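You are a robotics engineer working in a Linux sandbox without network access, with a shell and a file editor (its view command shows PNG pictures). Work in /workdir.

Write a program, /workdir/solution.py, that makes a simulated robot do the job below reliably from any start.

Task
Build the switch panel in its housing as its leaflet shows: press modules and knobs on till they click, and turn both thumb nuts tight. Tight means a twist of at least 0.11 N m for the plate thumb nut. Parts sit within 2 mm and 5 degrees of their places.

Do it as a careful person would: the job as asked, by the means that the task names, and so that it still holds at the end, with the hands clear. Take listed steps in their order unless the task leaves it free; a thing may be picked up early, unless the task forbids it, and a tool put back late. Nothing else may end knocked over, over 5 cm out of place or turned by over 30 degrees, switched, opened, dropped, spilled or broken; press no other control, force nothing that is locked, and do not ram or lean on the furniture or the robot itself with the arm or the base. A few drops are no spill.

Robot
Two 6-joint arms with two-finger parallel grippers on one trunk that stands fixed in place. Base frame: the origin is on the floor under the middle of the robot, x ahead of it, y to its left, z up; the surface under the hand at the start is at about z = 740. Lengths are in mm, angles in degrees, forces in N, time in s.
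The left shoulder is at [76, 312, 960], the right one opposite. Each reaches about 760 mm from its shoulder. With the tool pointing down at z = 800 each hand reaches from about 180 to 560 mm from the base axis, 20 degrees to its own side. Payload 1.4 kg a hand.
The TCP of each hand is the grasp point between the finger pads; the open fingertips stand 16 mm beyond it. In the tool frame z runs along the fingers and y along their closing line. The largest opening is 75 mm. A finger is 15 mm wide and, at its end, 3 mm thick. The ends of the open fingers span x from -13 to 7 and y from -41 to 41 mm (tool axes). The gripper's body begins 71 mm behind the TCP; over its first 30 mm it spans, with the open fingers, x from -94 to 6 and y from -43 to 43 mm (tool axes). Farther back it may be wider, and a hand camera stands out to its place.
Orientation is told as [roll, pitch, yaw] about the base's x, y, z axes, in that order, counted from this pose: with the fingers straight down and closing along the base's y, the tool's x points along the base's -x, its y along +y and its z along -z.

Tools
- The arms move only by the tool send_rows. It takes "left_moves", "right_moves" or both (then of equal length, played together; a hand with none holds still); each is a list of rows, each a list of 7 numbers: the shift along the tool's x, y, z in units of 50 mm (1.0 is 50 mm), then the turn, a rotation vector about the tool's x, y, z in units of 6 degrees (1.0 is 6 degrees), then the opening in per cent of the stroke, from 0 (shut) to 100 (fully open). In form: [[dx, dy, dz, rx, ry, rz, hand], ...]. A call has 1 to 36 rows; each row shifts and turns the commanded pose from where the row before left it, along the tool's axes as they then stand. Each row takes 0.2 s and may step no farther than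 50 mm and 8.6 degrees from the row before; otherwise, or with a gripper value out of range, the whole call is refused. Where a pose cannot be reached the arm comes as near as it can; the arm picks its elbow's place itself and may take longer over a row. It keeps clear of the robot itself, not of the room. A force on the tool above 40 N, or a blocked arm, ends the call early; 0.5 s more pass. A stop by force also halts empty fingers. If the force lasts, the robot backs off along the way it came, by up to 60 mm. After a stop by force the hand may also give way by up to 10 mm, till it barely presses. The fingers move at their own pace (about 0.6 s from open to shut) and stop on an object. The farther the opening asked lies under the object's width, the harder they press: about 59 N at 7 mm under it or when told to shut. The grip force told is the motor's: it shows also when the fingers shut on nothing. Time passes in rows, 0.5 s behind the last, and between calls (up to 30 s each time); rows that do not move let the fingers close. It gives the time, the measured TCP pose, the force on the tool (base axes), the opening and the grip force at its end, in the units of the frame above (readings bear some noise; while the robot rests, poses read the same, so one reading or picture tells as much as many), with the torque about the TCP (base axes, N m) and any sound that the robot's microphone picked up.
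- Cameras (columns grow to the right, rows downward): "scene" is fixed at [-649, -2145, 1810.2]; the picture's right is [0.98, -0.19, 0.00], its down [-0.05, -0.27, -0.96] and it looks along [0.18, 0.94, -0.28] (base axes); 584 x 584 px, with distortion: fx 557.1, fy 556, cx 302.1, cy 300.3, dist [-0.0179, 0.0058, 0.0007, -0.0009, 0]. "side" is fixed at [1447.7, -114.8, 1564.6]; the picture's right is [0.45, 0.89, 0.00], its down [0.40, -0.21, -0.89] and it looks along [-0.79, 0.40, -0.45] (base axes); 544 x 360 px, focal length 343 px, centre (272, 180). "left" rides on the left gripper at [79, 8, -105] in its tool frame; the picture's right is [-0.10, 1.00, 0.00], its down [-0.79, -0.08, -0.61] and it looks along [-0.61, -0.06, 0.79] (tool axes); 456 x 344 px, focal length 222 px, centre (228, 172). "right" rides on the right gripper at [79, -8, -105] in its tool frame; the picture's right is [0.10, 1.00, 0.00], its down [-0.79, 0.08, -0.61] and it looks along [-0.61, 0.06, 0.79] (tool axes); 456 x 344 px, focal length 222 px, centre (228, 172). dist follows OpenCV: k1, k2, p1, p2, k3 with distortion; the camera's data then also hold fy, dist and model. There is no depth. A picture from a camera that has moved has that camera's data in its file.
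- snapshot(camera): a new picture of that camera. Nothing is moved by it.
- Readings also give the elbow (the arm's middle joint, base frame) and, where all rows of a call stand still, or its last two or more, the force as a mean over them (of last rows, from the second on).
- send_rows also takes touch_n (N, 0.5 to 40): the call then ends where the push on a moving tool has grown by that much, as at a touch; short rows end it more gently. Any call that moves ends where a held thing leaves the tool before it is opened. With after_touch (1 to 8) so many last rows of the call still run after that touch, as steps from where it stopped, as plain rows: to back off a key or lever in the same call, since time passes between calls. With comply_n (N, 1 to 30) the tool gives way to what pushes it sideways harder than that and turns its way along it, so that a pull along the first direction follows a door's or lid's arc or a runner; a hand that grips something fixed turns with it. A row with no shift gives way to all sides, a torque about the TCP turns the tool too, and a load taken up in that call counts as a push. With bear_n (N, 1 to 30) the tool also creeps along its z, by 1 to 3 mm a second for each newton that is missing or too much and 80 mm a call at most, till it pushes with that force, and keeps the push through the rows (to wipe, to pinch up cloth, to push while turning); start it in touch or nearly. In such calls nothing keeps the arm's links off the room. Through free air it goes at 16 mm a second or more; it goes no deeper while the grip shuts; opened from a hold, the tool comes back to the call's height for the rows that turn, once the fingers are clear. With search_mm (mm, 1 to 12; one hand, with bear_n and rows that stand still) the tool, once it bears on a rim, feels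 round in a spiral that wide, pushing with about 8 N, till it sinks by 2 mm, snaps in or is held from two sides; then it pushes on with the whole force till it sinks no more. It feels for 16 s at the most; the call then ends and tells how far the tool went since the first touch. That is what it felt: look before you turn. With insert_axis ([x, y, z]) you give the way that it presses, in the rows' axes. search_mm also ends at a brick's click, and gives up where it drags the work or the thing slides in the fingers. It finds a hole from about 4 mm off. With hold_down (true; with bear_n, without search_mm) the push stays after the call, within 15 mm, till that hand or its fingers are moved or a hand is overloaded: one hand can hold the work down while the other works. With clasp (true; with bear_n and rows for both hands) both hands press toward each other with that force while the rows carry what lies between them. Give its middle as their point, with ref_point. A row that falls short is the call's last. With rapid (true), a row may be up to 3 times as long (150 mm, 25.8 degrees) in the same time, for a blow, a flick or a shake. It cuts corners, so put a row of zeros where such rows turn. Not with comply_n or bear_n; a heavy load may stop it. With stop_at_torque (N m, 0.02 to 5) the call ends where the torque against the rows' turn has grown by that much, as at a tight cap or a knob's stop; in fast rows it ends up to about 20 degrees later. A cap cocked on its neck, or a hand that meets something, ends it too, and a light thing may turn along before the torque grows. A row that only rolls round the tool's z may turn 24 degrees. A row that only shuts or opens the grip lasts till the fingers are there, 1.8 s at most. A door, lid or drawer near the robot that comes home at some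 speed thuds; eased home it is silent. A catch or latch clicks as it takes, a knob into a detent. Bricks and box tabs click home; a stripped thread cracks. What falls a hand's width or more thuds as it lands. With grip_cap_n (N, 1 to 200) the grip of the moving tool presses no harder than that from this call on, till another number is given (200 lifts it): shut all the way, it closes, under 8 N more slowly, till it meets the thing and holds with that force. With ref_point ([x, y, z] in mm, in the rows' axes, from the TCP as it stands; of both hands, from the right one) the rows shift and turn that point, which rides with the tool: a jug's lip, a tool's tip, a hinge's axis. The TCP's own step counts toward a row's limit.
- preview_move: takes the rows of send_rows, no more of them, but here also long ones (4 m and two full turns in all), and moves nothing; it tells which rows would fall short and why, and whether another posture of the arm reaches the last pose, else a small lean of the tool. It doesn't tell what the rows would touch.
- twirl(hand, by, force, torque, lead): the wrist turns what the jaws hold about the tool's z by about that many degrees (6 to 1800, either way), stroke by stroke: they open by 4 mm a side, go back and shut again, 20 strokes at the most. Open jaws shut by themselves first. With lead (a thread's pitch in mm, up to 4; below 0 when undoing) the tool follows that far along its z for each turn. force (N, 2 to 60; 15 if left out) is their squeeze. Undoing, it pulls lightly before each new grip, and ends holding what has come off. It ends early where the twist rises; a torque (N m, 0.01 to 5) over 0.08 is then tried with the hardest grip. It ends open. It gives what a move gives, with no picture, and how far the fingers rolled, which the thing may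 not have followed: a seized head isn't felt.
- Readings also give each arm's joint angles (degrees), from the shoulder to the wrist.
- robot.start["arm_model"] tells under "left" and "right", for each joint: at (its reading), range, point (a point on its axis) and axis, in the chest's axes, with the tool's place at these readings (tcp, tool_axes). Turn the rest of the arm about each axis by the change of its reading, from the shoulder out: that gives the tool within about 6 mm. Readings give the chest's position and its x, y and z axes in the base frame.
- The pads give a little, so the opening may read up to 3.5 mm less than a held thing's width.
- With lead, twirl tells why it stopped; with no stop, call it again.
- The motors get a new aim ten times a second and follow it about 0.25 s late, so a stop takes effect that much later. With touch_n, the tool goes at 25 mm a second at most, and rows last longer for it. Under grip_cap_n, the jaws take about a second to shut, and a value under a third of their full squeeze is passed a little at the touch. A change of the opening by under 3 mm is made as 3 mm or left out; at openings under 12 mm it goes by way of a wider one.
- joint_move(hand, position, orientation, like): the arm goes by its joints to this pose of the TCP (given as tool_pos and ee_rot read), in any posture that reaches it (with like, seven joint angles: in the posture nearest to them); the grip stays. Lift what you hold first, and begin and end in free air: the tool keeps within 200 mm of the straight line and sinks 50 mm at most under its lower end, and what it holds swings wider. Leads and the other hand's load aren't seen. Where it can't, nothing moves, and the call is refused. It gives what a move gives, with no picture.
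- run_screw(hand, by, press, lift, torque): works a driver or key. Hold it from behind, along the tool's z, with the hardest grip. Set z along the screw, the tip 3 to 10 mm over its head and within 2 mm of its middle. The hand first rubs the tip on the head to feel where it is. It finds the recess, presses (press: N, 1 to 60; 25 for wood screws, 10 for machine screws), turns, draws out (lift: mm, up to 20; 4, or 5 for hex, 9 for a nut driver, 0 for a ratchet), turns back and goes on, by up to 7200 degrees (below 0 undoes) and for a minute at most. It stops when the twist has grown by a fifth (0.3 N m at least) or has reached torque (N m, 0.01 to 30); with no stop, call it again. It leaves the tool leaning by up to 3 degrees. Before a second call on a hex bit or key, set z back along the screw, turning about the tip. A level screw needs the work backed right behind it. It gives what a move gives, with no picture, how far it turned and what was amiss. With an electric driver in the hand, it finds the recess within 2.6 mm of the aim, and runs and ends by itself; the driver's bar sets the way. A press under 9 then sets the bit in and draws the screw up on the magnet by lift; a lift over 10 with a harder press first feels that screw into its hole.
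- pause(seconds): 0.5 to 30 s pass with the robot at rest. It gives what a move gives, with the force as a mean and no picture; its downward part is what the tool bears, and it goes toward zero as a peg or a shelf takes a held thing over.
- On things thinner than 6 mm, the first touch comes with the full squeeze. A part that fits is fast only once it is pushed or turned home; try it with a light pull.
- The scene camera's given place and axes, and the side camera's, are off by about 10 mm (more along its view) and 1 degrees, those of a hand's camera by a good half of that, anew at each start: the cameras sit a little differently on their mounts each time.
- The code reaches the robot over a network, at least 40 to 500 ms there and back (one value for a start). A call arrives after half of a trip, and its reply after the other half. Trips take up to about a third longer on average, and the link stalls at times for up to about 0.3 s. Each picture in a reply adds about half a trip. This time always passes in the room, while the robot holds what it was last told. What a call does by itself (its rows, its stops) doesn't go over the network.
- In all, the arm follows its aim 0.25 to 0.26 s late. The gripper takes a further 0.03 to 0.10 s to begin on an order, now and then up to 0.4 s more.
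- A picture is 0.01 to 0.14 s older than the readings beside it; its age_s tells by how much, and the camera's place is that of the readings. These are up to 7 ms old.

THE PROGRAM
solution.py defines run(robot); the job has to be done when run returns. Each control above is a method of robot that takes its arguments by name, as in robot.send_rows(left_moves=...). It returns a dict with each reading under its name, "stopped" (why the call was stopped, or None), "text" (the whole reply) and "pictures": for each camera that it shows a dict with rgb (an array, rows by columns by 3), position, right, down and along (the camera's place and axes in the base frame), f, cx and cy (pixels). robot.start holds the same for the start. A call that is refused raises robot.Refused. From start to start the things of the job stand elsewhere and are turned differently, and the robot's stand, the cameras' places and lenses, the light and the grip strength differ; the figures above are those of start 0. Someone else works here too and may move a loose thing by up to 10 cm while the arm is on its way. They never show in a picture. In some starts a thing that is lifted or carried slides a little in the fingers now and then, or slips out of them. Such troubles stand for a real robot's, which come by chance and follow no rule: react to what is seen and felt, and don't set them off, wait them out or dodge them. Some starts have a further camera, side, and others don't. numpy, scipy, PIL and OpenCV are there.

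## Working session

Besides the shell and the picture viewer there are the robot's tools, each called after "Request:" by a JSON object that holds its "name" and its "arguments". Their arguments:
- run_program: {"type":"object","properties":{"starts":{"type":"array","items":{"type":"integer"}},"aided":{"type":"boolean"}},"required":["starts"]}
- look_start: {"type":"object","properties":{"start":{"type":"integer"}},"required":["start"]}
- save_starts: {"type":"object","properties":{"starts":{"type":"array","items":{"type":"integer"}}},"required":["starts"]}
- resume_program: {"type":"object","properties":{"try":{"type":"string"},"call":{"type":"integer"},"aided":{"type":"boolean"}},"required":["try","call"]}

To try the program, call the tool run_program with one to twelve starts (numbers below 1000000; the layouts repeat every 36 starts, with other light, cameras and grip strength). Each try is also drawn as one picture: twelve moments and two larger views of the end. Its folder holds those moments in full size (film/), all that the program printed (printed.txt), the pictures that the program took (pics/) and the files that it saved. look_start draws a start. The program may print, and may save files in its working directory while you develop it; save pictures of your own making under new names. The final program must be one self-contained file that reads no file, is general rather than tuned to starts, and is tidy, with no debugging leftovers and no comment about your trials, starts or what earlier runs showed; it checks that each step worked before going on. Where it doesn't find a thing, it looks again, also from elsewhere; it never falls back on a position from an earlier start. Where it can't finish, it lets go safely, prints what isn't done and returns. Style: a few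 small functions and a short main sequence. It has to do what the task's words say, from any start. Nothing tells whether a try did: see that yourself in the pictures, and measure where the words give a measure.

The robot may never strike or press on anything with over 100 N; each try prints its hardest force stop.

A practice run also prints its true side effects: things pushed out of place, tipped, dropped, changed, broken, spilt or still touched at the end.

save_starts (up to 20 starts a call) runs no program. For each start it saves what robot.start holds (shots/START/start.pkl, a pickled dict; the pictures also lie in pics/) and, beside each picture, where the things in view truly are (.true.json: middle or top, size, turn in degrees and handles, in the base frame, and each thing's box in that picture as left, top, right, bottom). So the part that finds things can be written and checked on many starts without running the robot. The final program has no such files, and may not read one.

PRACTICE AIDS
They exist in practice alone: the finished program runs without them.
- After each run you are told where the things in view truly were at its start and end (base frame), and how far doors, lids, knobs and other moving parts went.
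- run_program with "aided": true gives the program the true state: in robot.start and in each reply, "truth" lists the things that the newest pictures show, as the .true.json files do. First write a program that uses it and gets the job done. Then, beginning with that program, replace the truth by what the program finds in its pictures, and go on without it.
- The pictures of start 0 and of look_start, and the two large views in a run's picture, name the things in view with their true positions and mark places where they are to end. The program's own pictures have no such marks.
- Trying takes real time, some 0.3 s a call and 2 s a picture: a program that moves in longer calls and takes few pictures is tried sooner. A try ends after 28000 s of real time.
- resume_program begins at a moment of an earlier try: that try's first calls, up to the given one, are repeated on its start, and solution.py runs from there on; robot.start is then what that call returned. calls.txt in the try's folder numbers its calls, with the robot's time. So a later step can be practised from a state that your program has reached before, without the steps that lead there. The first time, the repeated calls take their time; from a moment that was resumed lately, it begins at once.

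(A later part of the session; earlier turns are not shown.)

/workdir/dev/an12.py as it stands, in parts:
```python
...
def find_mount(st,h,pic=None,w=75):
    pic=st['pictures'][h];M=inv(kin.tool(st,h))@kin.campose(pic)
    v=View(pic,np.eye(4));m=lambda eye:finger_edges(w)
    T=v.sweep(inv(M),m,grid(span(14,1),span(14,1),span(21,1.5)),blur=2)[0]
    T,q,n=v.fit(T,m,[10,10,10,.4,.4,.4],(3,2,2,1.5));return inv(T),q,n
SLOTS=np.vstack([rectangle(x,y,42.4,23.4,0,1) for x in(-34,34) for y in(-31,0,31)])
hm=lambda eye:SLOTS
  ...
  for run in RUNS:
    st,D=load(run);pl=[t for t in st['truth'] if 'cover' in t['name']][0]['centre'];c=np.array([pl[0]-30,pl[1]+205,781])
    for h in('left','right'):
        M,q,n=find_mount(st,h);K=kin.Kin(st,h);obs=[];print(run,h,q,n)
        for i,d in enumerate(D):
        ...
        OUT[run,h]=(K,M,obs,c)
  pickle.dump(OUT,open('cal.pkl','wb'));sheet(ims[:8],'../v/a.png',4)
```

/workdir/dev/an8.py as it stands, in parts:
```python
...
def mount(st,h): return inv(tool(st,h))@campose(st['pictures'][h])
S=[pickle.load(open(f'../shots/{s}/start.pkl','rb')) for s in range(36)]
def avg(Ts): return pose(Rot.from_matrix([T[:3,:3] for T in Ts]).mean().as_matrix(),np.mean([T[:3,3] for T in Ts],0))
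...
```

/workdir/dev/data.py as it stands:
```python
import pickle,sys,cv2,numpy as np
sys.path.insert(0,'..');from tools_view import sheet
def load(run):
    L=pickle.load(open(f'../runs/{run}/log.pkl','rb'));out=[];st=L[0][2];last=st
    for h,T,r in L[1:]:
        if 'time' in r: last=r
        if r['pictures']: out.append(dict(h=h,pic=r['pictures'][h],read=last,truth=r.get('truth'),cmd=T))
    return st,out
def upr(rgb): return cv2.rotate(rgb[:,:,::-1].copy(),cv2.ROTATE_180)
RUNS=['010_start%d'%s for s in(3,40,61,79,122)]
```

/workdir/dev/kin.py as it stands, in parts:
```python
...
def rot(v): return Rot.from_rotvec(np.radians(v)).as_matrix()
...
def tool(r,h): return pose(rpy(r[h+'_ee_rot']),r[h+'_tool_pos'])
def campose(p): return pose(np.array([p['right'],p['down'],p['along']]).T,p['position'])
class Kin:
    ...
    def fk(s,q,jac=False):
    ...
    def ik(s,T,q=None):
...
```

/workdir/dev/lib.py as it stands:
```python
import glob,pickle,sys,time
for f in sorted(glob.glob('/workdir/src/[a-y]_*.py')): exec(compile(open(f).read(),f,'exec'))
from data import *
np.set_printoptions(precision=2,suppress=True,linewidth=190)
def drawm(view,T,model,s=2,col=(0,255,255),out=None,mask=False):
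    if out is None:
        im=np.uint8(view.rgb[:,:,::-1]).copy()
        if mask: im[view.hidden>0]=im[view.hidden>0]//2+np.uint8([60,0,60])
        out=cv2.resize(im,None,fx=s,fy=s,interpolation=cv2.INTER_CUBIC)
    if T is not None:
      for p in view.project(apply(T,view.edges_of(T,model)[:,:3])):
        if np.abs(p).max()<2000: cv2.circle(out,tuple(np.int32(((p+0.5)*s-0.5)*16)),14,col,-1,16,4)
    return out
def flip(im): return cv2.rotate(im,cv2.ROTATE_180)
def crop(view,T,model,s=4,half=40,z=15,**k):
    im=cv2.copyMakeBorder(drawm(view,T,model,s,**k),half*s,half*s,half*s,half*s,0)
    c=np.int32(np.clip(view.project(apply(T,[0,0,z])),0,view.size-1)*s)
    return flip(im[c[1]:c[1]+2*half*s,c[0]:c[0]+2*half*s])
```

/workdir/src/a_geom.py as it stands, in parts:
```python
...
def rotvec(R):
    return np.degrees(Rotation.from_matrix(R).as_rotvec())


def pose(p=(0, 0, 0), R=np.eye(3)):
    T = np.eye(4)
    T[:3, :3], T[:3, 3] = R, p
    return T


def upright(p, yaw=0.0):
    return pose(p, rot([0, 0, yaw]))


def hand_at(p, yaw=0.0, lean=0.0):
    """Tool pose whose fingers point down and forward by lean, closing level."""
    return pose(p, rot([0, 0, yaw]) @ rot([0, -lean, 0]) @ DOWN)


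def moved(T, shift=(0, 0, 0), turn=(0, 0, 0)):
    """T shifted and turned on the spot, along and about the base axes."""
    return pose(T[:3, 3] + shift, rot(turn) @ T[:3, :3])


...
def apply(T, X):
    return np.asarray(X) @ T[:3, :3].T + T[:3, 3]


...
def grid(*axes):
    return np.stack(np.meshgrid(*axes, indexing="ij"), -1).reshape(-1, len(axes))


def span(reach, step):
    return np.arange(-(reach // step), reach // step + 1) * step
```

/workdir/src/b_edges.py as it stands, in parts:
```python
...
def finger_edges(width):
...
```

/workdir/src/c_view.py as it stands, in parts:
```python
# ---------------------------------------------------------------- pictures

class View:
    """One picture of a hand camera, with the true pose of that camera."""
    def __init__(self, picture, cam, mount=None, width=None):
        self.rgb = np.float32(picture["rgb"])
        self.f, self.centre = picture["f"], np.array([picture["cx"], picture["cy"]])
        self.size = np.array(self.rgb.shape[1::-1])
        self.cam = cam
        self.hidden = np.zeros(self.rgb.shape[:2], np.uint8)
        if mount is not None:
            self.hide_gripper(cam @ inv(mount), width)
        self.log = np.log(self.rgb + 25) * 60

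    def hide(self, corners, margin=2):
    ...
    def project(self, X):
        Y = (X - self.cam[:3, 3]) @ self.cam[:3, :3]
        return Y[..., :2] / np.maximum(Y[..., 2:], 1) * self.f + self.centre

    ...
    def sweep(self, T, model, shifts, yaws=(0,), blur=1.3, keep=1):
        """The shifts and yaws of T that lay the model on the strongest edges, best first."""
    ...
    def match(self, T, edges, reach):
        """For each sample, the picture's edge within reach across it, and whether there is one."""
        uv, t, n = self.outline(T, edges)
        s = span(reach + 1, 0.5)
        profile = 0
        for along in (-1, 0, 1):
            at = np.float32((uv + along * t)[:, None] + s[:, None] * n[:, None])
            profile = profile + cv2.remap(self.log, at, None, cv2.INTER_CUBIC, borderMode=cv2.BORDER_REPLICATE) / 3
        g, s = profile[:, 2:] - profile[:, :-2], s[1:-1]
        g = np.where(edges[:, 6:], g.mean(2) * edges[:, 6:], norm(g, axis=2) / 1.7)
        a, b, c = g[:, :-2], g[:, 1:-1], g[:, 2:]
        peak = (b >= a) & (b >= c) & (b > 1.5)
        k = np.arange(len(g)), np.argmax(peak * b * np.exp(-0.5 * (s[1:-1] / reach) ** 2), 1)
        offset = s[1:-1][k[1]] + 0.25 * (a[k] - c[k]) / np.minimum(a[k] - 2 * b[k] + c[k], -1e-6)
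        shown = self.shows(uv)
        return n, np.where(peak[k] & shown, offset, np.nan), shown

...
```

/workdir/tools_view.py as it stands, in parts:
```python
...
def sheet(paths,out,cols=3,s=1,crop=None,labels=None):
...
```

View /workdir/v/a.png

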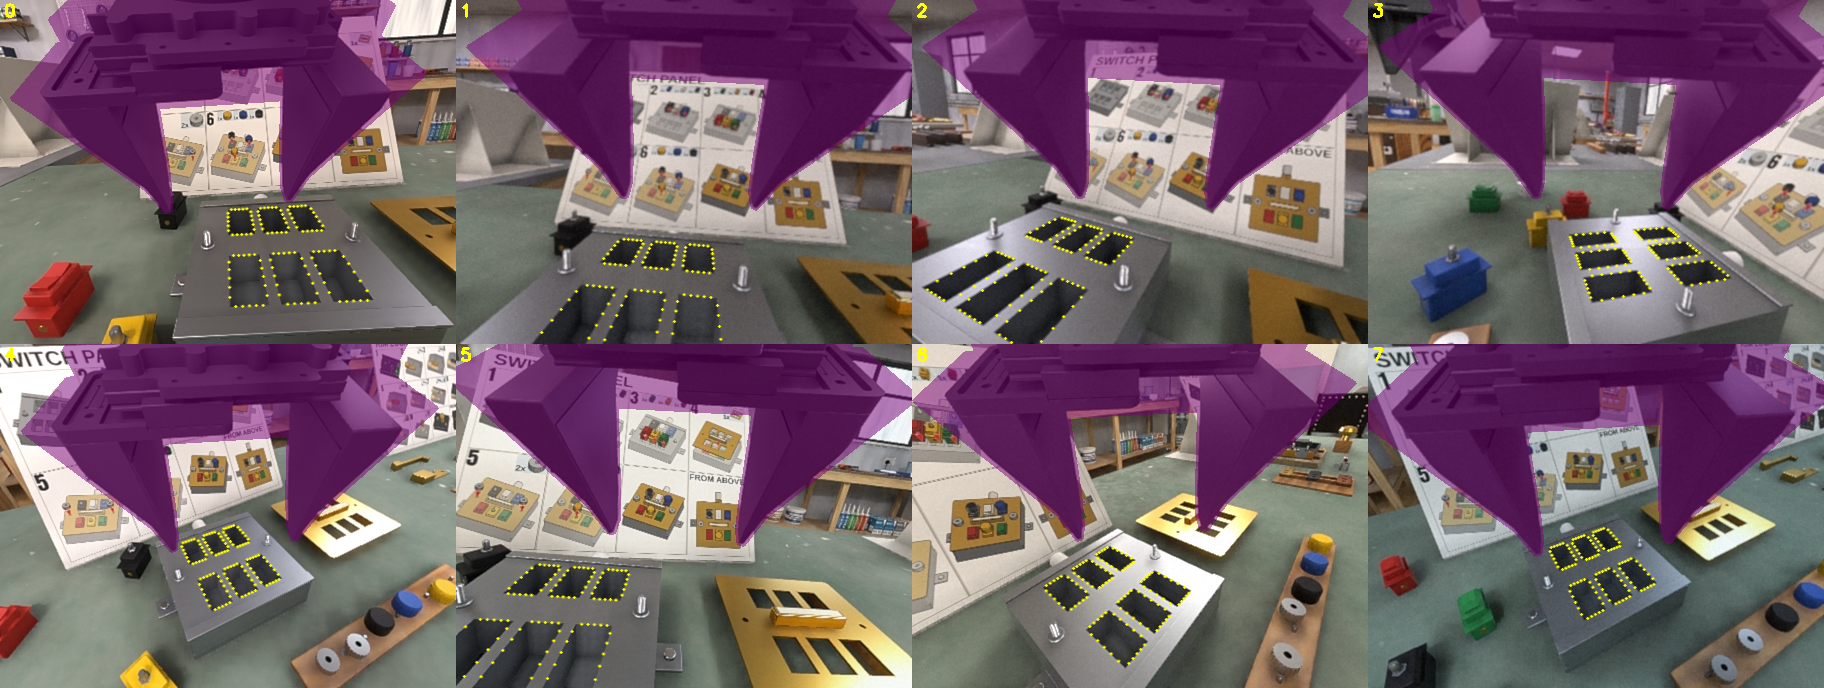

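```bash
cd /workdir/dev; cat > t.py <<'E'
from an12 import *
ims=[]
for run,ii in(('010_start3',(20,24)),('010_start40',(10,15)),('010_start122',(2,4,5,7))):
    st,D=load(run);pl=[t for t in st['truth'] if 'cover' in t['name']][0]['centre'];c=np.array([pl[0]-30,pl[1]+215,781])
    for i in ii:
        d=D[i];h=d['h'];M,q,n=find_mount(st,h);v=View(d['pic'],kin.tool(d['read'],h)@M,M,75)
        Ts=v.sweep(pose(c),hm,grid(span(45,3),span(36,3),span(20,4)),(-6,-3,0,3,6),keep=3)
        T,q,n=max((v.fit(T,hm,[50]*3+[6]*3) for T in Ts),key=lambda r:r[2])
        ims.append(crop(v,T,lambda e:SLOTS[::3],2,110,0))
sheet(ims,'../v/a.png',4)
E
python3 t.py
```

```text
(no output)
```

View /workdir/v/a.png

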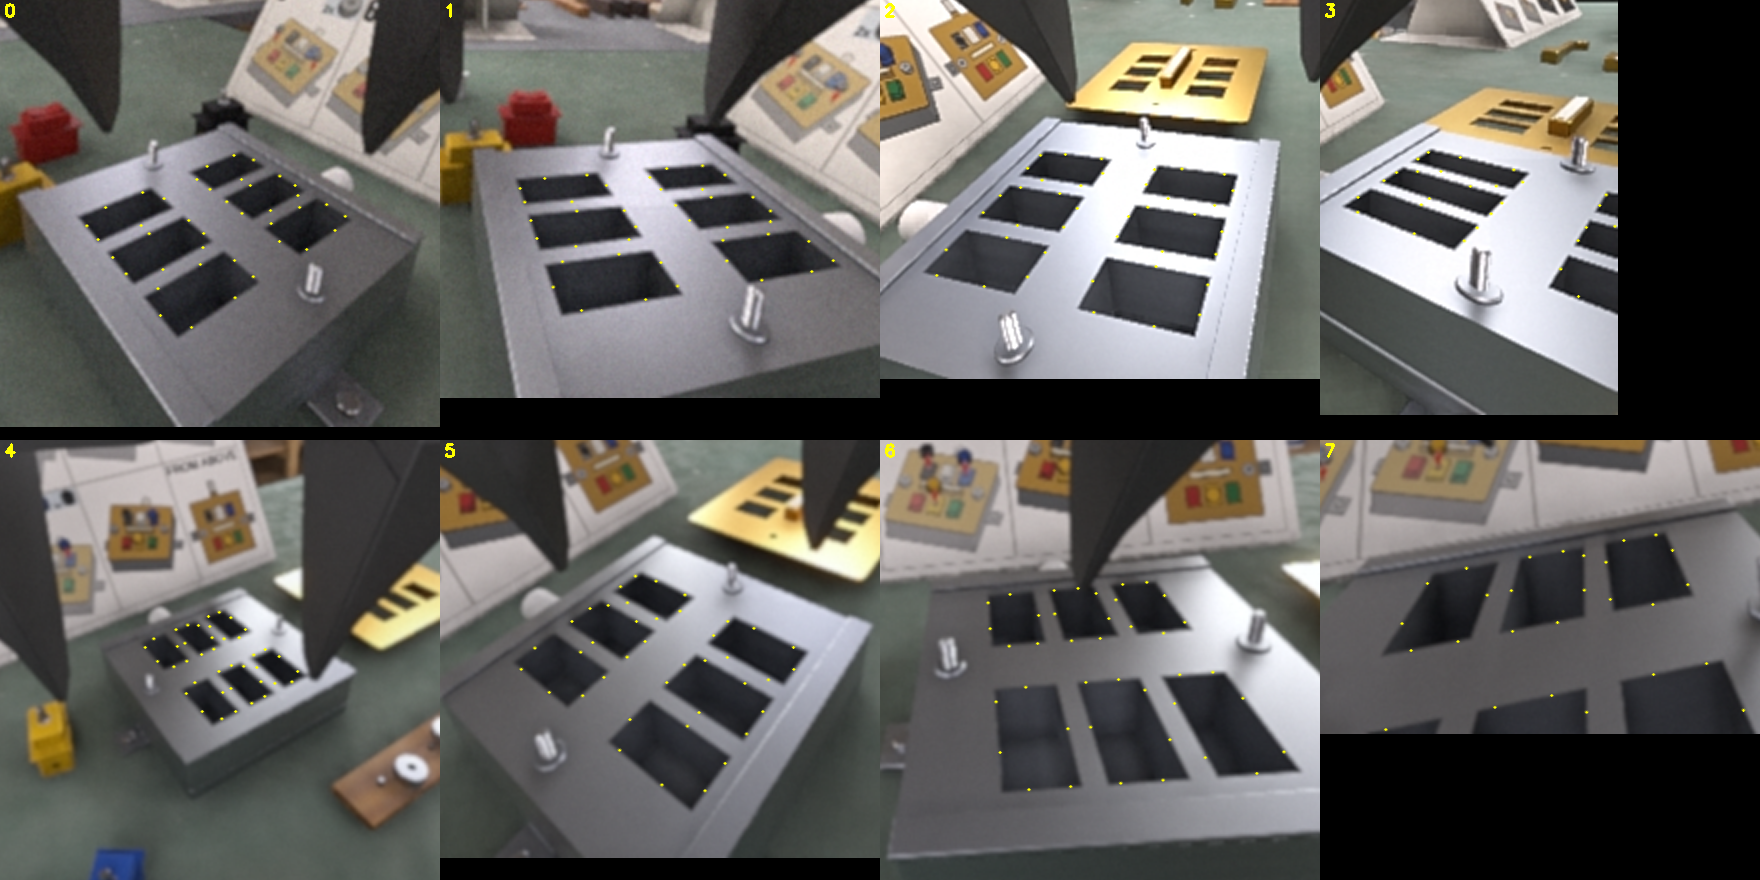

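```bash
cd /workdir/dev; cat > t.py <<'E'
from an12 import *
for run,ii in(('010_start3',(4,11,20,24)),('010_start40',(3,10,11,15)),('010_start122',(2,4,5,7))):
    st,D=load(run);pl=[t for t in st['truth'] if 'cover' in t['name']][0]['centre'];c=np.array([pl[0]-30,pl[1]+215,781])
    for i in ii:
        d=D[i];h=d['h'];M,q,n=find_mount(st,h);v=View(d['pic'],kin.tool(d['read'],h)@M,M,75)
        Ts=v.sweep(pose(c),hm,grid(span(45,3),span(36,3),span(20,4)),(-6,-3,0,3,6),keep=3)
        T,q,n=max((v.fit(T,hm,[50]*3+[6]*3) for T in Ts),key=lambda r:r[2]);o=[]
        for g in(0,1,1.5,2.2):
            if g: v.log=(v.rgb/100)**g*100
            T,q,n=v.fit(T,hm,[50]*3+[6]*3);off=v.match(T,SLOTS,2)[1];o+=[np.nanmean(off),np.nanstd(off)]
        print(run,i,np.array(o))
E
python3 t.py
```

```text
010_start3 4 [-0.04  0.16  0.02  0.15  0.07  0.14  0.11  0.15]
010_start3 11 [-0.09  0.12 -0.02  0.11  0.02  0.12  0.06  0.12]
010_start3 20 [-0.51  0.57 -0.29  0.27 -0.14  0.13  0.02  0.08]
010_start3 24 [-0.58  0.62 -0.33  0.32 -0.17  0.15  0.01  0.09]
010_start40 3 [-0.15  0.15 -0.05  0.07 -0.    0.05  0.06  0.05]
010_start40 10 [-0.38  0.4  -0.18  0.17 -0.08  0.12  0.    0.11]
010_start40 11 [-0.37  0.4  -0.18  0.16 -0.08  0.09  0.02  0.08]
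010_start40 15 [-0.44  0.5  -0.21  0.17 -0.08  0.08  0.03  0.07]
010_start122 2 [-0.61  0.66 -0.42  0.4  -0.23  0.21 -0.03  0.1 ]
010_start122 4 [-0.6   0.68 -0.35  0.36 -0.17  0.18  0.03  0.1 ]
010_start122 5 [-0.49  0.59 -0.25  0.29 -0.11  0.16  0.07  0.13]
010_start122 7 [-0.39  0.38 -0.2   0.18 -0.05  0.1   0.13  0.1 ]
```

```bash
cd /workdir/src; python3 - <<'E'
s=open('c_view.py').read()
s=s.replace("        self.log = np.log(self.rgb + 25) * 60\n","        self.log, self.light = np.log(self.rgb + 25) * 60, (self.rgb / 255) ** 2.2\n")
s=s.replace("cv2.remap(self.log, at,","cv2.remap(self.light, at,")
s=s.replace("        g, s = profile[:, 2:] - profile[:, :-2], s[1:-1]\n","        g, s = (profile[:, 2:] - profile[:, :-2]) / (profile.mean(1, keepdims=True) + 0.02), s[1:-1]\n")
s=s.replace("(b > 1.5)","(b > 0.05)")
open('c_view.py','w').write(s)
E
cd ../dev; cat > an13.py <<'E'
# refit finger model in linear light
from an12 import *
import lib
S=[pickle.load(open(f'../shots/{s}/start.pkl','rb')) for s in range(36)]
items=[]
for st in S:
    for h in('left','right'):
        M0=inv(kin.tool(st,h))@kin.campose(st['pictures'][h]);M,q,n=find_mount(st,h)
        items.append([View(st['pictures'][h],np.eye(4)),inv(M),inv(M0),q])
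print(np.sort([i[3] for i in items])[:10])
F0=FINGER.copy()
def edges(p):
    FINGER[:]=F0+p.reshape(-1,3);return finger_edges(75)
p=np.zeros(21)
for it in range(5):
    N=21+6*len(items);A=np.zeros((N,N));b=np.zeros(N);res=[]
    for i,(v,T,T0,_) in enumerate(items):
        E=edges(p);n,off,sh=v.match(T,E,2);ok=~np.isnan(off);uv=v.project(apply(T,E[:,:3]))
        f=lambda x:((v.project(apply(moved(T,x[21:24],x[24:]),edges(p+x[:21])[:,:3]))-uv)*n).sum(1)[ok]
        J=np.array([f(e*1e-3)/1e-3 for e in np.eye(27)]).T;r=off[ok];w=1/(1+(r/.4)**2)/.3**2;k=np.r_[0:21,21+6*i:27+6*i]
        A[np.ix_(k,k)]+=J.T@(J*w[:,None]);b[k]+=J.T@(w*r);res.append(np.median(np.abs(r)))
        pw=1/np.array([3.5,3.5,6.6,.4,.4,.4])**2;A[k[21:],k[21:]]+=pw;b[k[21:]]+=pw*gap(T0,T)
    A[:21,:21]+=np.eye(21)*20
    x=np.linalg.solve(A,b);p+=x[:21]
    for i,itx in enumerate(items): itx[1]=moved(itx[1],x[21+6*i:24+6*i],x[24+6*i:27+6*i])
    print(np.median(res),np.max(res))
print(F0+p.reshape(-1,3));G=np.array([gap(inv(T),inv(T0)) for v,T,T0,_ in items]);print(G.mean(0),G.std(0))
print(G[::2].mean(0),G[1::2].mean(0));print(np.array([inv(T0)[:3,3] for v,T,T0,_ in items])[::2].std(0))
E
python3 an13.py
```

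```text
[0.8  0.83 0.84 0.84 0.86 0.87 0.87 0.87 0.89 0.9 ]
0.0819588440689018 0.20315005839654915
0.06063409546649179 0.20163714693593232
0.059236477794721895 0.16440976134122962
0.059274733527701975 0.1644100897298454
0.0591575755828785 0.17124634059471308
[[  5.42   2.62  15.39]
 [  5.33   7.53 -11.91]
 [  5.44  23.76 -51.05]
 [  4.76  -0.04  15.12]
 [ -5.68  -0.05  15.02]
 [-18.71   0.05   1.11]
 [-47.85   2.05 -31.16]]
[-0.42  0.25  0.38 -0.08 -0.   -0.01] [4.72 3.33 5.73 0.35 0.35 0.3 ]
[-0.41  0.33 -0.02 -0.06  0.03 -0.02] [-0.42  0.16  0.79 -0.1  -0.03  0.  ]
[0.68 0.74 0.26]
```

```bash
cd /workdir/src; python3 - <<'E'
import re
s=open('b_edges.py').read()
s=re.sub(r"FINGER = np.array\(\[.*?\]\)\n","FINGER = np.array([(5.42, 2.62, 15.39), (5.33, 7.53, -11.91), (5.44, 23.76, -51.05), (4.76, -0.04, 15.12),\n                   (-5.68, -0.05, 15.02), (-18.71, 0.05, 1.11), (-47.85, 2.05, -31.16)])\n",s,flags=re.S)
open('b_edges.py','w').write(s)
E
cd ../dev; sed -i 's/pl\[1\]+205/pl[1]+215/; s/42.4,23.4/42.6,23.6/' an12.py; python3 an12.py > /tmp/o.txt;  awk '$2<0.85' /tmp/o.txt | head; cat > an14.py <<'E'
from lib import *
import kin
OUT=pickle.load(open('cal.pkl','rb'))
def grav(K,q):
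    T,J,P=K.fk(q,True)
    # rough torques (N m): masses at elbow, forearm, wrist, hand
    pts=[((P[1]+P[2])/2,1.4,2),((P[2]+P[3])/2,1.0,3),(P[4],.5,4),(apply(T,[-35,0,-95]),.9,6)]
    t=np.zeros(6)
    for p,m,n in pts:
        for j in range(n): t[j]+=np.cross(p-P[j],[0,0,-9.81*m])@J[3:,j]/1000
    return t
def run(key,sag,bl,mnt):
    K,M,obs,c=OUT[key];G=np.array([grav(K,o[0]) for o in obs]);S=np.array([np.clip((o[2]-o[0])/[.2,.5,.3,.4,.4,.4],-1,1) for o in obs])
    def res(x):
        H=upright(c+x[6:9],x[9]);r=[]
        for (q,T,u,_),g,s in zip(obs,G,S):
            W=K.fk(q+x[:6]+x[10:16]*g+x[16:22]*s)@pose(x[22:25],rot(x[25:28]))@M@T;r.append(gap(W,H)*[1,1,1,3,3,3])
        return np.array(r)
    sd=np.r_[[3]*6,10,10,3,1,np.array([1,.3,.3,3,3,3])*sag,[.5*bl]*6,np.array([2,2,2,1,1,1])*mnt]+1e-4
    r=least_squares(lambda z:np.r_[res(z*sd).ravel()/.4,z],np.zeros(28),loss='soft_l1');x=r.x*sd
    return x,np.sqrt((res(x)**2).mean(0))/[1,1,1,3,3,3],G
for key in OUT:
    if len(OUT[key][2])<10: continue
    print(key,len(OUT[key][2]))
    for o in((0,0,0),(1,0,0),(0,1,0),(1,1,0),(1,1,1)):
        x,r,G=run(key,*o);print(o,'rms',r,'off',x[:6],'H',x[6:10],*(['sag',x[10:16]] if o[0] else []),*(['bl',x[16:22]] if o[1] else []),*(['m',x[22:]] if o[2] else []))
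print(G.mean(0),G.std(0))
E
python3 an14.py
```

```text
('010_start3', 'left') 11
(0, 0, 0) rms [1.99 2.77 1.69 0.13 0.14 0.31] off [ 0.04  0.98  0.31 -4.27 -0.33 -2.92] H [15.15 -2.31 -6.56 -0.12]
(1, 0, 0) rms [1.89 2.62 1.49 0.13 0.12 0.3 ] off [-0.01 -1.94  0.77 -3.63 -0.5  -3.16] H [12.58 -0.7   0.78 -0.33] sag [-0.    0.13  0.06 -0.15 -0.18 -0.25]
(0, 1, 0) rms [1.5  1.91 1.97 0.11 0.16 0.2 ] off [-0.03  0.54  1.26 -4.85 -0.47 -3.13] H [13.88 -1.65 -7.1  -0.33] bl [-0.2  -0.07 -0.17 -0.04 -0.09 -0.07]
(1, 1, 0) rms [1.79 1.96 1.66 0.11 0.17 0.2 ] off [ 0.02 -1.75  1.41 -3.8  -0.48 -3.17] H [12.04 -1.11 -0.25 -0.42] sag [-0.    0.11 -0.   -0.26  0.08 -0.08] bl [-0.19 -0.03 -0.08 -0.07 -0.1  -0.09]
(1, 1, 1) rms [1.83 2.18 1.69 0.13 0.19 0.21] off [-0.02 -2.11  1.88 -3.81 -0.66 -2.6 ] H [ 9.28 -2.35  0.19 -0.2 ] sag [-0.    0.13 -0.05 -0.36 -0.74 -0.06] bl [-0.19 -0.03 -0.08 -0.06 -0.09 -0.06] m [ 2.33 -1.25 -1.55 -0.25  0.1   0.47]
('010_start40', 'left') 14
(0, 0, 0) rms [3.1  2.04 2.49 0.27 0.71 0.65] off [ 0.31 -1.46 -1.7   2.59  0.71  0.33] H [ 1.86 -1.54 19.02  0.1 ]
(1, 0, 0) rms [2.69 2.   1.78 0.28 0.59 0.64] off [ 0.09 -0.63 -1.8   1.55  0.65  0.21] H [ 3.15 -0.05  0.28  0.18] sag [-0.    0.04  0.44 -3.01  0.32  0.3 ]
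(0, 1, 0) rms [2.2  1.73 1.06 0.18 0.41 0.52] off [ 0.34  0.09  0.37 -1.02  0.81  0.56] H [ 3.1  -2.24 -1.02  0.2 ] bl [-0.11  0.01  0.02  0.61  0.13  0.49]
(1, 1, 0) rms [2.35 1.33 1.05 0.27 0.41 0.46] off [ 0.35 -0.58  1.71 -1.33  0.89  0.59] H [ 1.55 -1.32 -0.5   0.31] sag [ 0.    0.02 -0.14  0.2   2.06  0.02] bl [-0.18  0.02  0.04  0.67  0.26  0.43]
(1, 1, 1) rms [2.26 1.06 1.11 0.23 0.39 0.49] off [ 0.18 -1.24  3.03 -2.07  0.9   0.56] H [-2.8   1.22 -1.81  0.23] sag [-0.    0.03 -0.17  0.21  0.22  0.01] bl [-0.18  0.02  0.05  0.67  0.27  0.44] m [ 3.41 -0.8  -1.01  0.13  0.21  0.09]
('010_start61', 'left') 13
(0, 0, 0) rms [3.08 2.5  1.95 0.29 0.63 0.9 ] off [ 0.55  0.86 -1.15  0.8   0.69  1.33] H [-0.44 -5.4  -0.03 -0.06]
(1, 0, 0) rms [2.61 2.22 1.93 0.3  0.56 0.9 ] off [ 0.52 -1.36 -1.75  1.31  0.67  1.29] H [-5.39 -3.13  1.76 -0.08] sag [ 0.    0.04  0.62 -1.78  0.04  0.15]
(0, 1, 0) rms [1.72 2.1  1.44 0.27 0.34 0.42] off [ 0.71 -0.09  0.77 -0.01  1.09  2.22] H [-3.74 -5.74  0.96  0.44] bl [-0.22 -0.15  0.09  0.37  0.25  0.72]
(1, 1, 0) rms [1.65 1.89 1.36 0.32 0.33 0.39] off [ 0.55 -1.14 -0.73  0.11  1.06  2.05] H [-6.35 -3.5   2.24  0.41] sag [ 0.    0.    0.54 -0.53  1.71 -0.22] bl [-0.22 -0.16  0.12  0.37  0.35  0.72]
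(1, 1, 1) rms [1.29 1.92 1.37 0.3  0.32 0.37] off [ 0.38 -1.46  0.96 -0.09  1.04  1.99] H [-8.15 -3.4  -0.96  0.38] sag [ 0.    0.03  0.27 -0.25  2.38 -0.35] bl [-0.25 -0.18  0.1   0.34  0.37  0.73] m [ 1.55 -1.67  1.03  0.12 -0.38  0.06]
('010_start79', 'left') 12
(0, 0, 0) rms [1.72 1.74 1.42 0.16 0.36 0.5 ] off [ 0.53 -1.48 -0.3   1.62  1.19 -1.17] H [-1.62  1.07 14.53 -0.03]
(1, 0, 0) rms [1.37 1.78 1.3  0.16 0.31 0.49] off [ 0.54 -2.41  2.85  0.62  1.12 -1.15] H [-1.4   0.57  5.66 -0.03] sag [ 0.    0.12 -0.35 -0.79 -0.57 -0.05]
(0, 1, 0) rms [1.27 0.96 0.94 0.11 0.24 0.3 ] off [ 0.28  0.5  -0.98  0.23  1.1  -1.31] H [ 4.75 -0.58  2.63 -0.05] bl [-0.17 -0.08  0.    0.29  0.12  0.38]
(1, 1, 0) rms [1.19 1.   0.87 0.1  0.23 0.3 ] off [ 0.31 -0.53  0.16  0.22  1.11 -1.28] H [ 3.45 -0.05  5.66 -0.04] sag [-0.    0.05 -0.18  0.42 -0.15  0.02] bl [-0.15 -0.07 -0.01  0.32  0.11  0.38]
(1, 1, 1) rms [1.14 0.82 0.83 0.08 0.23 0.33] off [ 0.26 -0.63  1.35 -0.66  0.99 -0.95] H [1.1  0.15 1.49 0.04] sag [ 0.    0.05 -0.28  0.58 -1.32  0.05] bl [-0.17 -0.05 -0.02  0.34  0.11  0.35] m [ 2.92 -1.01  0.53 -0.14  0.11  0.29]
('010_start122', 'left') 14
(0, 0, 0) rms [0.62 1.39 1.47 0.21 0.15 0.25] off [-0.11 -0.27  0.32  2.51  0.16 -3.08] H [-8.    2.29  5.18  0.24]
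(1, 0, 0) rms [0.56 1.27 1.02 0.19 0.16 0.25] off [-0.01 -3.07 -0.56  2.34  0.19 -2.98] H [-12.21   3.62   4.27   0.25] sag [ 0.    0.16  0.51 -0.79 -0.37 -0.18]
(0, 1, 0) rms [0.49 0.77 0.94 0.17 0.12 0.18] off [-0.13  0.76 -0.66  2.45  0.11 -3.16] H [-4.98  0.81  1.43  0.15] bl [-0.16 -0.06 -0.02  0.05 -0.06  0.1 ]
(1, 1, 0) rms [0.37 0.57 0.56 0.18 0.13 0.18] off [-0.03 -2.25 -1.66  2.56  0.16 -3.09] H [-10.22   2.75   6.27   0.11] sag [ 0.    0.12  0.51 -0.25  0.5  -0.09] bl [-0.15 -0.06 -0.02  0.09 -0.05  0.1 ]
(1, 1, 1) rms [0.27 0.32 0.58 0.12 0.1  0.17] off [-0.04 -1.23 -0.88  2.39  0.07 -2.8 ] H [-11.89   2.8    1.61   0.11] sag [ 0.    0.07  0.34 -0.19  0.28 -0.05] bl [-0.16 -0.05 -0.03  0.08 -0.03  0.11] m [ 2.39 -0.27  0.15 -0.07 -0.29  0.29]
[ 0.   10.98  5.41  0.86 -0.05  0.  ] [0.   0.85 0.14 0.21 0.11 0.  ]
```

```bash
cd /workdir/dev; cat > t.py <<'E'
from lib import *
import kin
for run in RUNS[1:3]:
  st,D=load(run);h='left';M0=inv(kin.tool(st,h))@kin.campose(st['pictures'][h]);print(M0[:3,3],st['pictures'][h]['right'],st['pictures'][h]['position'],[k for k in st['pictures'][h]])
  for d in D[:9]: print(gap(kin.campose(d['pic'])@inv(M0),kin.tool(d['read'],h)),d['pic'].get('age_s'))
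E
python3 t.py
sed -i 's/^        M,q,n=find_mount(st,h);K=/        M0=inv(kin.tool(st,h))@kin.campose(st["pictures"][h]);M,q,n=find_mount(st,h);K=/; s/v=View(d\[.pic.\],kin.tool(d\[.read.\],h)@M,M,75)/TT=kin.campose(d["pic"])@inv(M0);v=View(d["pic"],TT@M,M,75)/; s/obs.append((K.ik(kin.tool(d\[.read.\],h),/obs.append((K.ik(TT,/' an12.py; python3 an12.py > /tmp/o.txt; python3 an14.py | grep -v "^(1, 0, 0)"
```

```text
[  79.26    8.56 -105.89] [0.09 1.   0.01] [ 164.2  491.7 1080.1] ['position', 'right', 'down', 'along', 'f', 'cx', 'cy', 'age_s', 'rgb']
[ 0.54 -0.11 -0.35  0.18 -0.11  0.87] 0.026
[ 4.99 -0.19  1.35  0.07 -1.08 -0.39] 0.02
[-2.51  1.   -0.48  0.38  0.78 -0.29] 0.048
[-1.4   0.74 -0.14  0.18  0.49  0.18] 0.041
[ 2.48 -0.82  0.65 -0.09 -0.6  -0.3 ] 0.046
[ 1.1   0.97  0.28  0.03 -0.11  0.86] 0.019
[ 3.97 -0.66  1.91  0.23 -0.77 -0.36] 0.042
[ 6.23 -1.69  4.59 -0.24 -1.63  0.2 ] 0.036
[-2.32  0.09 -1.8  -0.04  0.95 -0.38] 0.029
[  78.79    7.   -105.7 ] [0.09 1.   0.01] [ 168.   488.1 1079.3] ['position', 'right', 'down', 'along', 'f', 'cx', 'cy', 'age_s', 'rgb']
[ 0.87  0.05 -0.06  0.33 -0.13  1.06] 0.016
[ 5.4   0.06  1.01  0.06 -1.24 -0.31] 0.015
[-1.72  0.93 -0.54  0.26  0.5  -0.42] 0.017
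[0.31 0.44 1.66 0.08 0.06 0.02] 0.033
[ 1.62 -0.25 -1.84 -0.02 -0.13 -1.09] 0.035
[ 1.32  1.06  0.1   0.05 -0.34  1.38] 0.015
[ 4.16 -0.94  1.7  -0.08 -0.87 -0.24] 0.042
[ 5.79 -0.48  4.38 -0.04 -1.64  0.25] 0.042
[-2.72 -0.34 -2.1  -0.3   0.88 -0.42] 0.036
('010_start3', 'left') 11
(0, 0, 0) rms [2.96 3.1  1.39 0.23 0.26 0.53] off [ 0.05  1.59  0.73 -5.35 -0.36 -2.99] H [ 16.46  -2.74 -13.05  -0.23]
(0, 1, 0) rms [2.98 2.79 1.47 0.27 0.26 0.3 ] off [-0.12  1.45  0.64 -5.21 -0.39 -3.09] H [ 17.01  -1.89 -11.35  -0.21] bl [-0.19 -0.05 -0.1  -0.19 -0.22 -0.27]
(1, 1, 0) rms [3.07 2.8  1.38 0.27 0.26 0.29] off [-0.07 -1.06  1.25 -4.6  -0.46 -3.16] H [14.36 -0.93 -2.92 -0.32] sag [ 0.    0.1  -0.02  0.19 -0.51  0.22] bl [-0.19 -0.05 -0.07 -0.2  -0.23 -0.29]
(1, 1, 1) rms [3.33 2.96 1.15 0.28 0.3  0.29] off [-0.23 -1.08  1.87 -4.44 -0.71 -2.62] H [12.22 -2.06 -1.63 -0.16] sag [ 0.    0.11 -0.11 -0.33 -1.3   0.18] bl [-0.17 -0.05 -0.06 -0.22 -0.26 -0.26] m [ 0.6  -2.2  -4.06 -0.2   0.09  0.58]
('010_start40', 'left') 14
(0, 0, 0) rms [0.91 1.36 0.96 0.14 0.12 0.18] off [-0.09  0.5   0.38 -1.48  0.38 -0.04] H [ 6.03 -0.04 -3.63 -0.07]
(0, 1, 0) rms [0.75 1.14 0.77 0.11 0.08 0.13] off [-0.02  0.25  0.52 -1.35  0.43  0.06] H [ 5.16 -0.27 -2.3  -0.02] bl [-0.08 -0.08  0.01 -0.07 -0.15 -0.08]
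(1, 1, 0) rms [0.49 0.73 0.65 0.19 0.07 0.09] off [ 0.04 -0.68 -0.13 -1.37  0.49  0.07] H [ 2.63  0.51  0.86 -0.06] sag [-0.    0.01  0.23  0.32  1.69 -0.01] bl [-0.13 -0.06  0.02 -0.01 -0.07 -0.08]
(1, 1, 1) rms [0.26 0.41 0.58 0.11 0.05 0.09] off [ 0.14 -1.12  0.61 -1.36  0.37  0.05] H [-1.51  1.44  0.36 -0.04] sag [-0.    0.04  0.21  0.03  1.43 -0.01] bl [-0.17 -0.05 -0.02 -0.03 -0.05 -0.05] m [ 1.49  0.67 -2.02 -0.16 -0.24 -0.13]
('010_start61', 'left') 13
(0, 0, 0) rms [0.68 1.35 1.24 0.13 0.13 0.13] off [-0.05  0.29  0.26  0.16  0.45  1.02] H [ 0.78  0.17 -0.61  0.08]
(0, 1, 0) rms [0.48 0.74 0.9  0.12 0.13 0.09] off [-0.07  0.65 -0.38  0.45  0.43  1.01] H [ 1.62 -0.82 -0.42  0.  ] bl [-0.17 -0.09 -0.02 -0.07 -0.16  0.01]
(1, 1, 0) rms [0.42 0.63 0.77 0.15 0.12 0.08] off [-0.08 -0.26 -1.15  0.59  0.46  1.02] H [-0.4   0.11  2.07  0.01] sag [ 0.    0.01  0.28 -0.19  0.73  0.19] bl [-0.18 -0.08 -0.   -0.06 -0.13 -0.  ]
(1, 1, 1) rms [0.31 0.57 0.71 0.11 0.12 0.07] off [-0.17 -0.65 -0.01  0.41  0.39  1.03] H [-2.18  0.31  1.11  0.01] sag [-0.    0.04  0.13 -0.02  0.97  0.07] bl [-0.18 -0.07 -0.01 -0.04 -0.13  0.01] m [ 0.63 -1.08 -0.67 -0.01 -0.27  0.07]
('010_start79', 'left') 12
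(0, 0, 0) rms [1.12 1.56 1.28 0.14 0.19 0.21] off [ 0.04  1.24 -0.9  -0.72  1.01 -1.64] H [ 7.92  0.18 -2.59 -0.15]
(0, 1, 0) rms [0.63 0.96 0.85 0.09 0.11 0.09] off [-0.06  0.78 -0.79 -0.34  0.89 -1.9 ] H [ 7.1   1.02  0.41 -0.34] bl [-0.17 -0.11 -0.03 -0.18 -0.12 -0.14]
(1, 1, 0) rms [0.48 0.79 0.41 0.15 0.06 0.08] off [ 0.02 -0.19 -5.05 -0.19  0.97 -1.82] H [ 4.76  1.57  2.97 -0.34] sag [ 0.    0.02  0.9  -0.1   0.84 -0.02] bl [-0.18 -0.1  -0.02 -0.06 -0.12 -0.13]
(1, 1, 1) rms [0.44 0.64 0.24 0.06 0.05 0.08] off [ 0.14 -0.64 -1.21 -0.45  0.69 -1.27] H [-0.05  1.47  0.26 -0.09] sag [-0.    0.04  0.36 -0.09  1.11  0.  ] bl [-0.16 -0.07 -0.01 -0.1  -0.12 -0.11] m [ 1.71 -0.44 -0.29 -0.44 -0.4   0.22]
('010_start122', 'left') 14
(0, 0, 0) rms [2.49 1.77 2.07 0.32 0.49 0.48] off [-0.63  2.01  0.4   0.2  -0.05 -3.43] H [ -1.13   4.02 -12.12   0.26]
(0, 1, 0) rms [1.85 0.94 1.63 0.23 0.26 0.24] off [-0.38  1.09 -0.79  2.23 -0.01 -3.46] H [-2.96  2.37  0.04  0.09] bl [-0.15 -0.14 -0.01 -0.42 -0.33 -0.3 ]
(1, 1, 0) rms [1.28 0.58 0.94 0.29 0.24 0.23] off [-0.24 -0.75 -7.67  1.99  0.13 -3.33] H [-8.29  4.12  2.81  0.07] sag [-0.    0.02  1.66 -0.35  1.5  -0.01] bl [-0.15 -0.14  0.03 -0.24 -0.26 -0.28]
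(1, 1, 1) rms [1.15 0.44 0.93 0.14 0.22 0.24] off [-0.19  0.19 -4.15  2.76 -0.09 -3.08] H [-10.75   4.47  -0.38   0.1 ] sag [-0.   -0.01  0.94 -0.27  3.96 -0.07] bl [-0.18 -0.11 -0.   -0.35 -0.27 -0.25] m [-0.14  0.77 -0.41 -0.28 -1.12  0.1 ]
[ 0.   10.99  5.41  0.86 -0.05 -0.  ] [0.   0.86 0.16 0.23 0.11 0.  ]
```

```bash
cd /workdir/dev; cat > t.py <<'E'
from lib import *
import kin
L=pickle.load(open('../runs/005_start0/log.pkl','rb'));st=pickle.load(open('../shots/0/start.pkl','rb'));K=kin.Kin(st,'left')
L=L[-120:]
for j in range(6):
    U=[];Q=[];Mo=[]
    for h,T,r in L[20*j:20*j+20]:
        q0=np.array(r['left_joint angles'])[K.idx];U.append(K.ik(T,q0)[0][j]);Q.append(K.ik(kin.tool(r,h),q0)[0][j])
    U=np.array(U);Q=np.array(Q);print(j,'u  ',U-U[-1]);print('  u-q',U-Q)
E
python3 t.py
```

```text
0 u   [ 0.5  1.   1.5  2.   2.5  2.   1.5  1.   0.5 -0.  -0.5 -1.  -1.5 -2.  -2.5 -2.  -1.5 -1.  -0.5  0. ]
  u-q [ 0.58  0.45  0.36  0.38  0.58  0.28 -0.05 -0.01 -0.1  -0.18 -0.08 -0.17 -0.17 -0.11 -0.22  0.08  0.47  0.65  0.5   0.41]
1 u   [ 0.5  1.   1.5  2.   2.5  2.   1.5  1.   0.5 -0.  -0.5 -1.  -1.5 -2.  -2.5 -2.  -1.5 -1.  -0.5  0. ]
  u-q [ 1.1   0.97  1.08  1.04  1.13  0.6   0.11 -0.35 -0.83 -1.29 -1.54 -1.61 -1.32 -1.67 -1.39 -0.9  -0.37  0.1   0.61  0.99]
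2 u   [ 0.5  1.   1.5  2.   2.5  2.   1.5  1.   0.5  0.  -0.5 -1.  -1.5 -2.  -2.5 -2.  -1.5 -1.  -0.5  0. ]
  u-q [-0.15  0.34 -0.06  0.17 -0.08 -0.58 -1.06 -1.39 -1.49 -1.44 -1.46 -0.48 -0.88 -0.84 -1.15 -0.7  -0.28  0.33  0.38  0.23]
3 u   [ 1.  2.  3.  4.  5.  4.  3.  2.  1.  0. -1. -2. -3. -4. -5. -4. -3. -2. -1.  0.]
  u-q [ 0.76  0.71  1.23  0.64  0.64 -0.34 -0.37 -0.79 -0.85 -0.27 -0.55 -0.46 -0.95 -1.27 -1.29 -0.14  0.74  0.43  1.26  0.67]
4 u   [ 1.  2.  3.  4.  5.  4.  3.  2.  1.  0. -1. -2. -3. -4. -5. -4. -3. -2. -1.  0.]
  u-q [ 0.72  0.82  0.77  0.98  0.82 -0.24 -0.55 -0.67 -0.52 -0.48 -0.54 -0.61 -0.62 -0.55 -0.54  0.31  0.56  0.98  0.7   0.67]
5 u   [ 1.  2.  3.  4.  5.  4.  3.  2.  1.  0. -1. -2. -3. -4. -5. -4. -3. -2. -1.  0.]
  u-q [ 0.35  0.47  0.53  0.47  0.42 -0.57 -0.64 -0.8  -0.82 -0.91 -0.82 -0.75 -0.7  -0.78 -0.75  0.14  0.57  0.6   0.45  0.4 ]
```

```bash
cd /workdir/src; cat > d_arm.py <<'E'
# ---------------------------------------------------------------- arms

class Arm:
    """One arm, steered in joint space so that friction and softness can be allowed for."""

    JOINTS = [0, 1, 3, 4, 5, 6]
    STIFFNESS = np.array([80, 80, 80, 10, 10, 10]) * 1000 * np.pi / 180    # N mm a degree
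    PLAY = np.array([0.17, 0, 0, 0, 0.1, 0.08])
    SCATTER = np.array([0.12, 0.2, 0.45, 0.22, 0.14, 0.08])

    def __init__(self, robot, side):
        start = robot.start
        model, chest = start["arm_model"][side], pose(start["chest position"], np.transpose(start["chest axes"]))
        self.robot, self.side = robot, side
        self.zero, self.limits = np.array(model["at"])[self.JOINTS], np.array(model["range"])[self.JOINTS]
        self.points = apply(chest, model["point"])[self.JOINTS]
        self.axes = (model["axis"] @ chest[:3, :3].T)[self.JOINTS]
        self.axes /= norm(self.axes, axis=1)[:, None]
        self.home = chest @ pose(model["tcp"], Rotation.from_matrix(np.transpose(model["tool_axes"])).as_matrix())
        self.offset, self.link = np.zeros(6), self.zero.copy()
        self.band, self.centre = np.array([0.33, 1.3, 0.6, 0.7, 0.65, 0.6]), np.zeros(6)
        self.heading, self.grip = np.zeros(6), 100.0
        self.read(start)
        self.aim, self.command = self.q.copy(), self.read_pose
        self.told_mount = self.mount = inv(self.read_pose) @ self.camera_pose(start["pictures"][side])

    @staticmethod
    def camera_pose(picture):
        return pose(picture["position"], np.transpose([picture["right"], picture["down"], picture["along"]]))

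    def chain(self, q, at=(0, 0, 0)):
        """Tool pose at the joint angles q, and the Jacobian of its point `at` (per degree)."""
        M, axes, points = np.eye(4), [], []
        for axis, point, R in zip(self.axes, self.points, rot(self.axes * (q - self.zero)[:, None])):
            axes.append(M[:3, :3] @ axis)
            points.append(apply(M, point))
            M = M @ pose(point - R @ point, R)
        T = M @ self.home
        return T, np.vstack([np.radians(np.cross(axes, apply(T, at) - points)).T, np.transpose(axes)])

    def solve(self, T, q):
        """Joint angles near q for the tool pose T, and how far they fall short of it."""
        weight = np.array([1, 1, 1, 3, 3, 3])
        for _ in range(40):
            F, J = self.chain(q)
            e, J = gap(T, F) * weight, J * weight[:, None]
            if norm(e) < 0.02:
                break
            step = np.linalg.solve(J.T @ J + 0.01 * np.eye(6), J.T @ e)
            q = np.clip(q + step * min(1, 15 / np.abs(step).max()), *self.limits.T)
        return q, norm(e)

    def reaches(self, T, elbow=28):
        q, short = self.solve(T, self.zero)
        q = q - self.offset
        return short < 0.1 and q[2] > elbow and (np.abs(q[:, None] - self.limits) > 5).all()

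    def read(self, reply):
        def get(name):
            return np.array(reply[f"{self.side}_{name}"], float)
        R = Rotation.from_euler("xyz", get("ee_rot"), degrees=True).as_matrix() @ DOWN
        self.read_pose = pose(get("tool_pos"), R)
        self.width, self.force, self.moment = float(get("grip_width")), get("wrist_force"), get("moment")
        self.reply = reply
        self.place(self.read_pose, get("joint angles")[self.JOINTS])

    def place(self, read_pose, near):
        self.q = self.solve(read_pose, near)[0]
        self.link = np.clip(self.link, self.q - self.PLAY, self.q + self.PLAY)

    @property
    def angles(self):
        return self.link + self.offset

    @property
    def pose(self):
        return self.chain(self.angles)[0]

    def look(self):
        picture = self.robot.snapshot(camera=self.side)["pictures"][self.side]
        self.place(self.camera_pose(picture) @ inv(self.told_mount), self.q)
        return View(picture, self.pose @ self.mount, self.mount, self.width)

    def send(self, aims, rest=2, **options):
        """Plays a list of joint aims as rows."""
        rows = []
        for aim in aims:
            jump = gap(self.chain(aim)[0], self.command)
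            n = int(max(norm(jump[:3]) / 46, norm(jump[3:]) / 8)) + 1
            for k in range(1, n + 1):
                T = self.chain(self.aim + (aim - self.aim) * k / n)[0]
                D = inv(self.command) @ T
                rows.append([*map(float, np.r_[D[:3, 3] / 50, rotvec(D[:3, :3]) / 6]), self.grip])
                self.command = T
            self.aim = aim
        rows += [[0.0] * 6 + [self.grip]] * rest
        for k in range(0, len(rows), 36):
            self.read(self.robot.send_rows(**{f"{self.side}_moves": rows[k:k + 36]}, **options))
            if self.reply["stopped"]:
                self.aim, self.command = self.q.copy(), self.read_pose
                return False
        return True

    def aim_for(self, angles, heading):
        """The aim that brings the joints to these true angles when they come this way."""
        return angles - self.offset + self.centre + heading * (self.band + self.PLAY)

    def learn(self, heading):
        """Updates the friction band of the joints that were just driven."""
        miss = (self.aim - self.q - self.centre - heading * self.band) * (np.abs(heading) > 0.9)
        miss = np.clip(miss, -0.8, 0.8)
        self.centre += 0.22 * miss
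        self.band = np.clip(self.band + 0.18 * miss * heading, 0.1, 2.5)

    def move(self, *goals, step=35, turn=6, rest=2, free=True):
        """Moves the tool along straight lines through the goals."""
        aims, A, q = [], self.pose, self.angles
        for B in goals:
            d = gap(B, A)
            n = int(max(norm(d[:3]) / step, norm(d[3:]) / turn)) + 1
            for k in range(1, n + 1):
                new = self.solve(moved(A, d[:3] * k / n, d[3:] * k / n), q)[0]
                new[2] = max(new[2], 12 + self.offset[2])
                self.heading = np.clip(self.heading + (new - q) / 0.15, -1, 1)
                aims.append(self.aim_for(new, self.heading))
                q = new
            A = B
        done = self.send(aims, rest)
        if done and free and rest > 1:
            self.learn(self.heading)
        return done

    def nudge(self, goal, tolerance, at=(0, 0, 0)):
        """One correction toward the goal, by the few joints that promise the least error."""
        T, J = self.chain(self.angles, at)
        e, J = gap(goal @ pose(at), T @ pose(at)) / tolerance, J / np.c_[tolerance]
        options = []
        for used in grid(*[(False, True)] * 6)[1:]:
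            step = np.zeros(6)
            step[used] = np.linalg.lstsq(J[:, used], e, rcond=None)[0]
            options.append((np.sum((e - J @ step) ** 2) + 0.5 * np.sum((J * self.SCATTER * used) ** 2), step))
        step = min(options, key=lambda o: o[0])[1]
        self.heading = np.where(step != 0, np.sign(step), 0.5 * np.sign(self.heading))
        self.send([self.aim_for(self.angles + step, self.heading)], 3)
        self.learn(self.heading)

    def settle(self, goal, tolerance=(1, 1, 2, 1.5, 2, 1.5), at=(0, 0, 0), tries=12):
        """Corrects until the tool's point `at` is at the goal within the tolerance."""
        tolerance = np.array(tolerance, float)
        for n in range(tries + 1):
            if (np.abs(gap(goal @ pose(at), self.pose @ pose(at))) < tolerance).all():
                return n
            if n < tries:
                self.nudge(goal, tolerance, at)
        return 99


E
cd ../dev; cat > build.sh <<'E'
#!/bin/sh
# usage: build.sh experiment.py
cat /workdir/src/[a-y]_*.py /workdir/dev/hooks.py "$1" > /workdir/solution.py
E
chmod +x build.sh; cat > hooks.py <<'E'
import pickle
np.set_printoptions(precision=2,suppress=True,linewidth=170)
LOG=[]
def dump(): pickle.dump(LOG,open('log.pkl','wb'))
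def P(x,y,z,yaw=0,lean=0): return hand_at((x,y,z),yaw,lean)
E
cat > e8.py <<'E'
def run(robot):
    L=Arm(robot,'left');rng=np.random.default_rng(0);N=[];E0=[]
    L.move(P(330,300,960,0,0))
    for i in range(24):
        if i%4==0: T=P(rng.uniform(500,600),rng.uniform(0,200),880,rng.uniform(-20,0),42);L.move(T);E0.append(gap(L.pose,T))
        else: T=moved(T,rng.uniform(-3,3,3))
        n=L.settle(T,(.5,.5,1.5,1,1.5,1),tries=20);N.append(n)
        A=L.pose;L.send([],8);LOG.append(gap(L.pose,A))
    print(N);print(np.array(E0));print(L.band,L.centre);print(np.abs(LOG).mean(0),np.abs(LOG).max(0))
E
./build.sh e8.py
```

```text
(no output)
```

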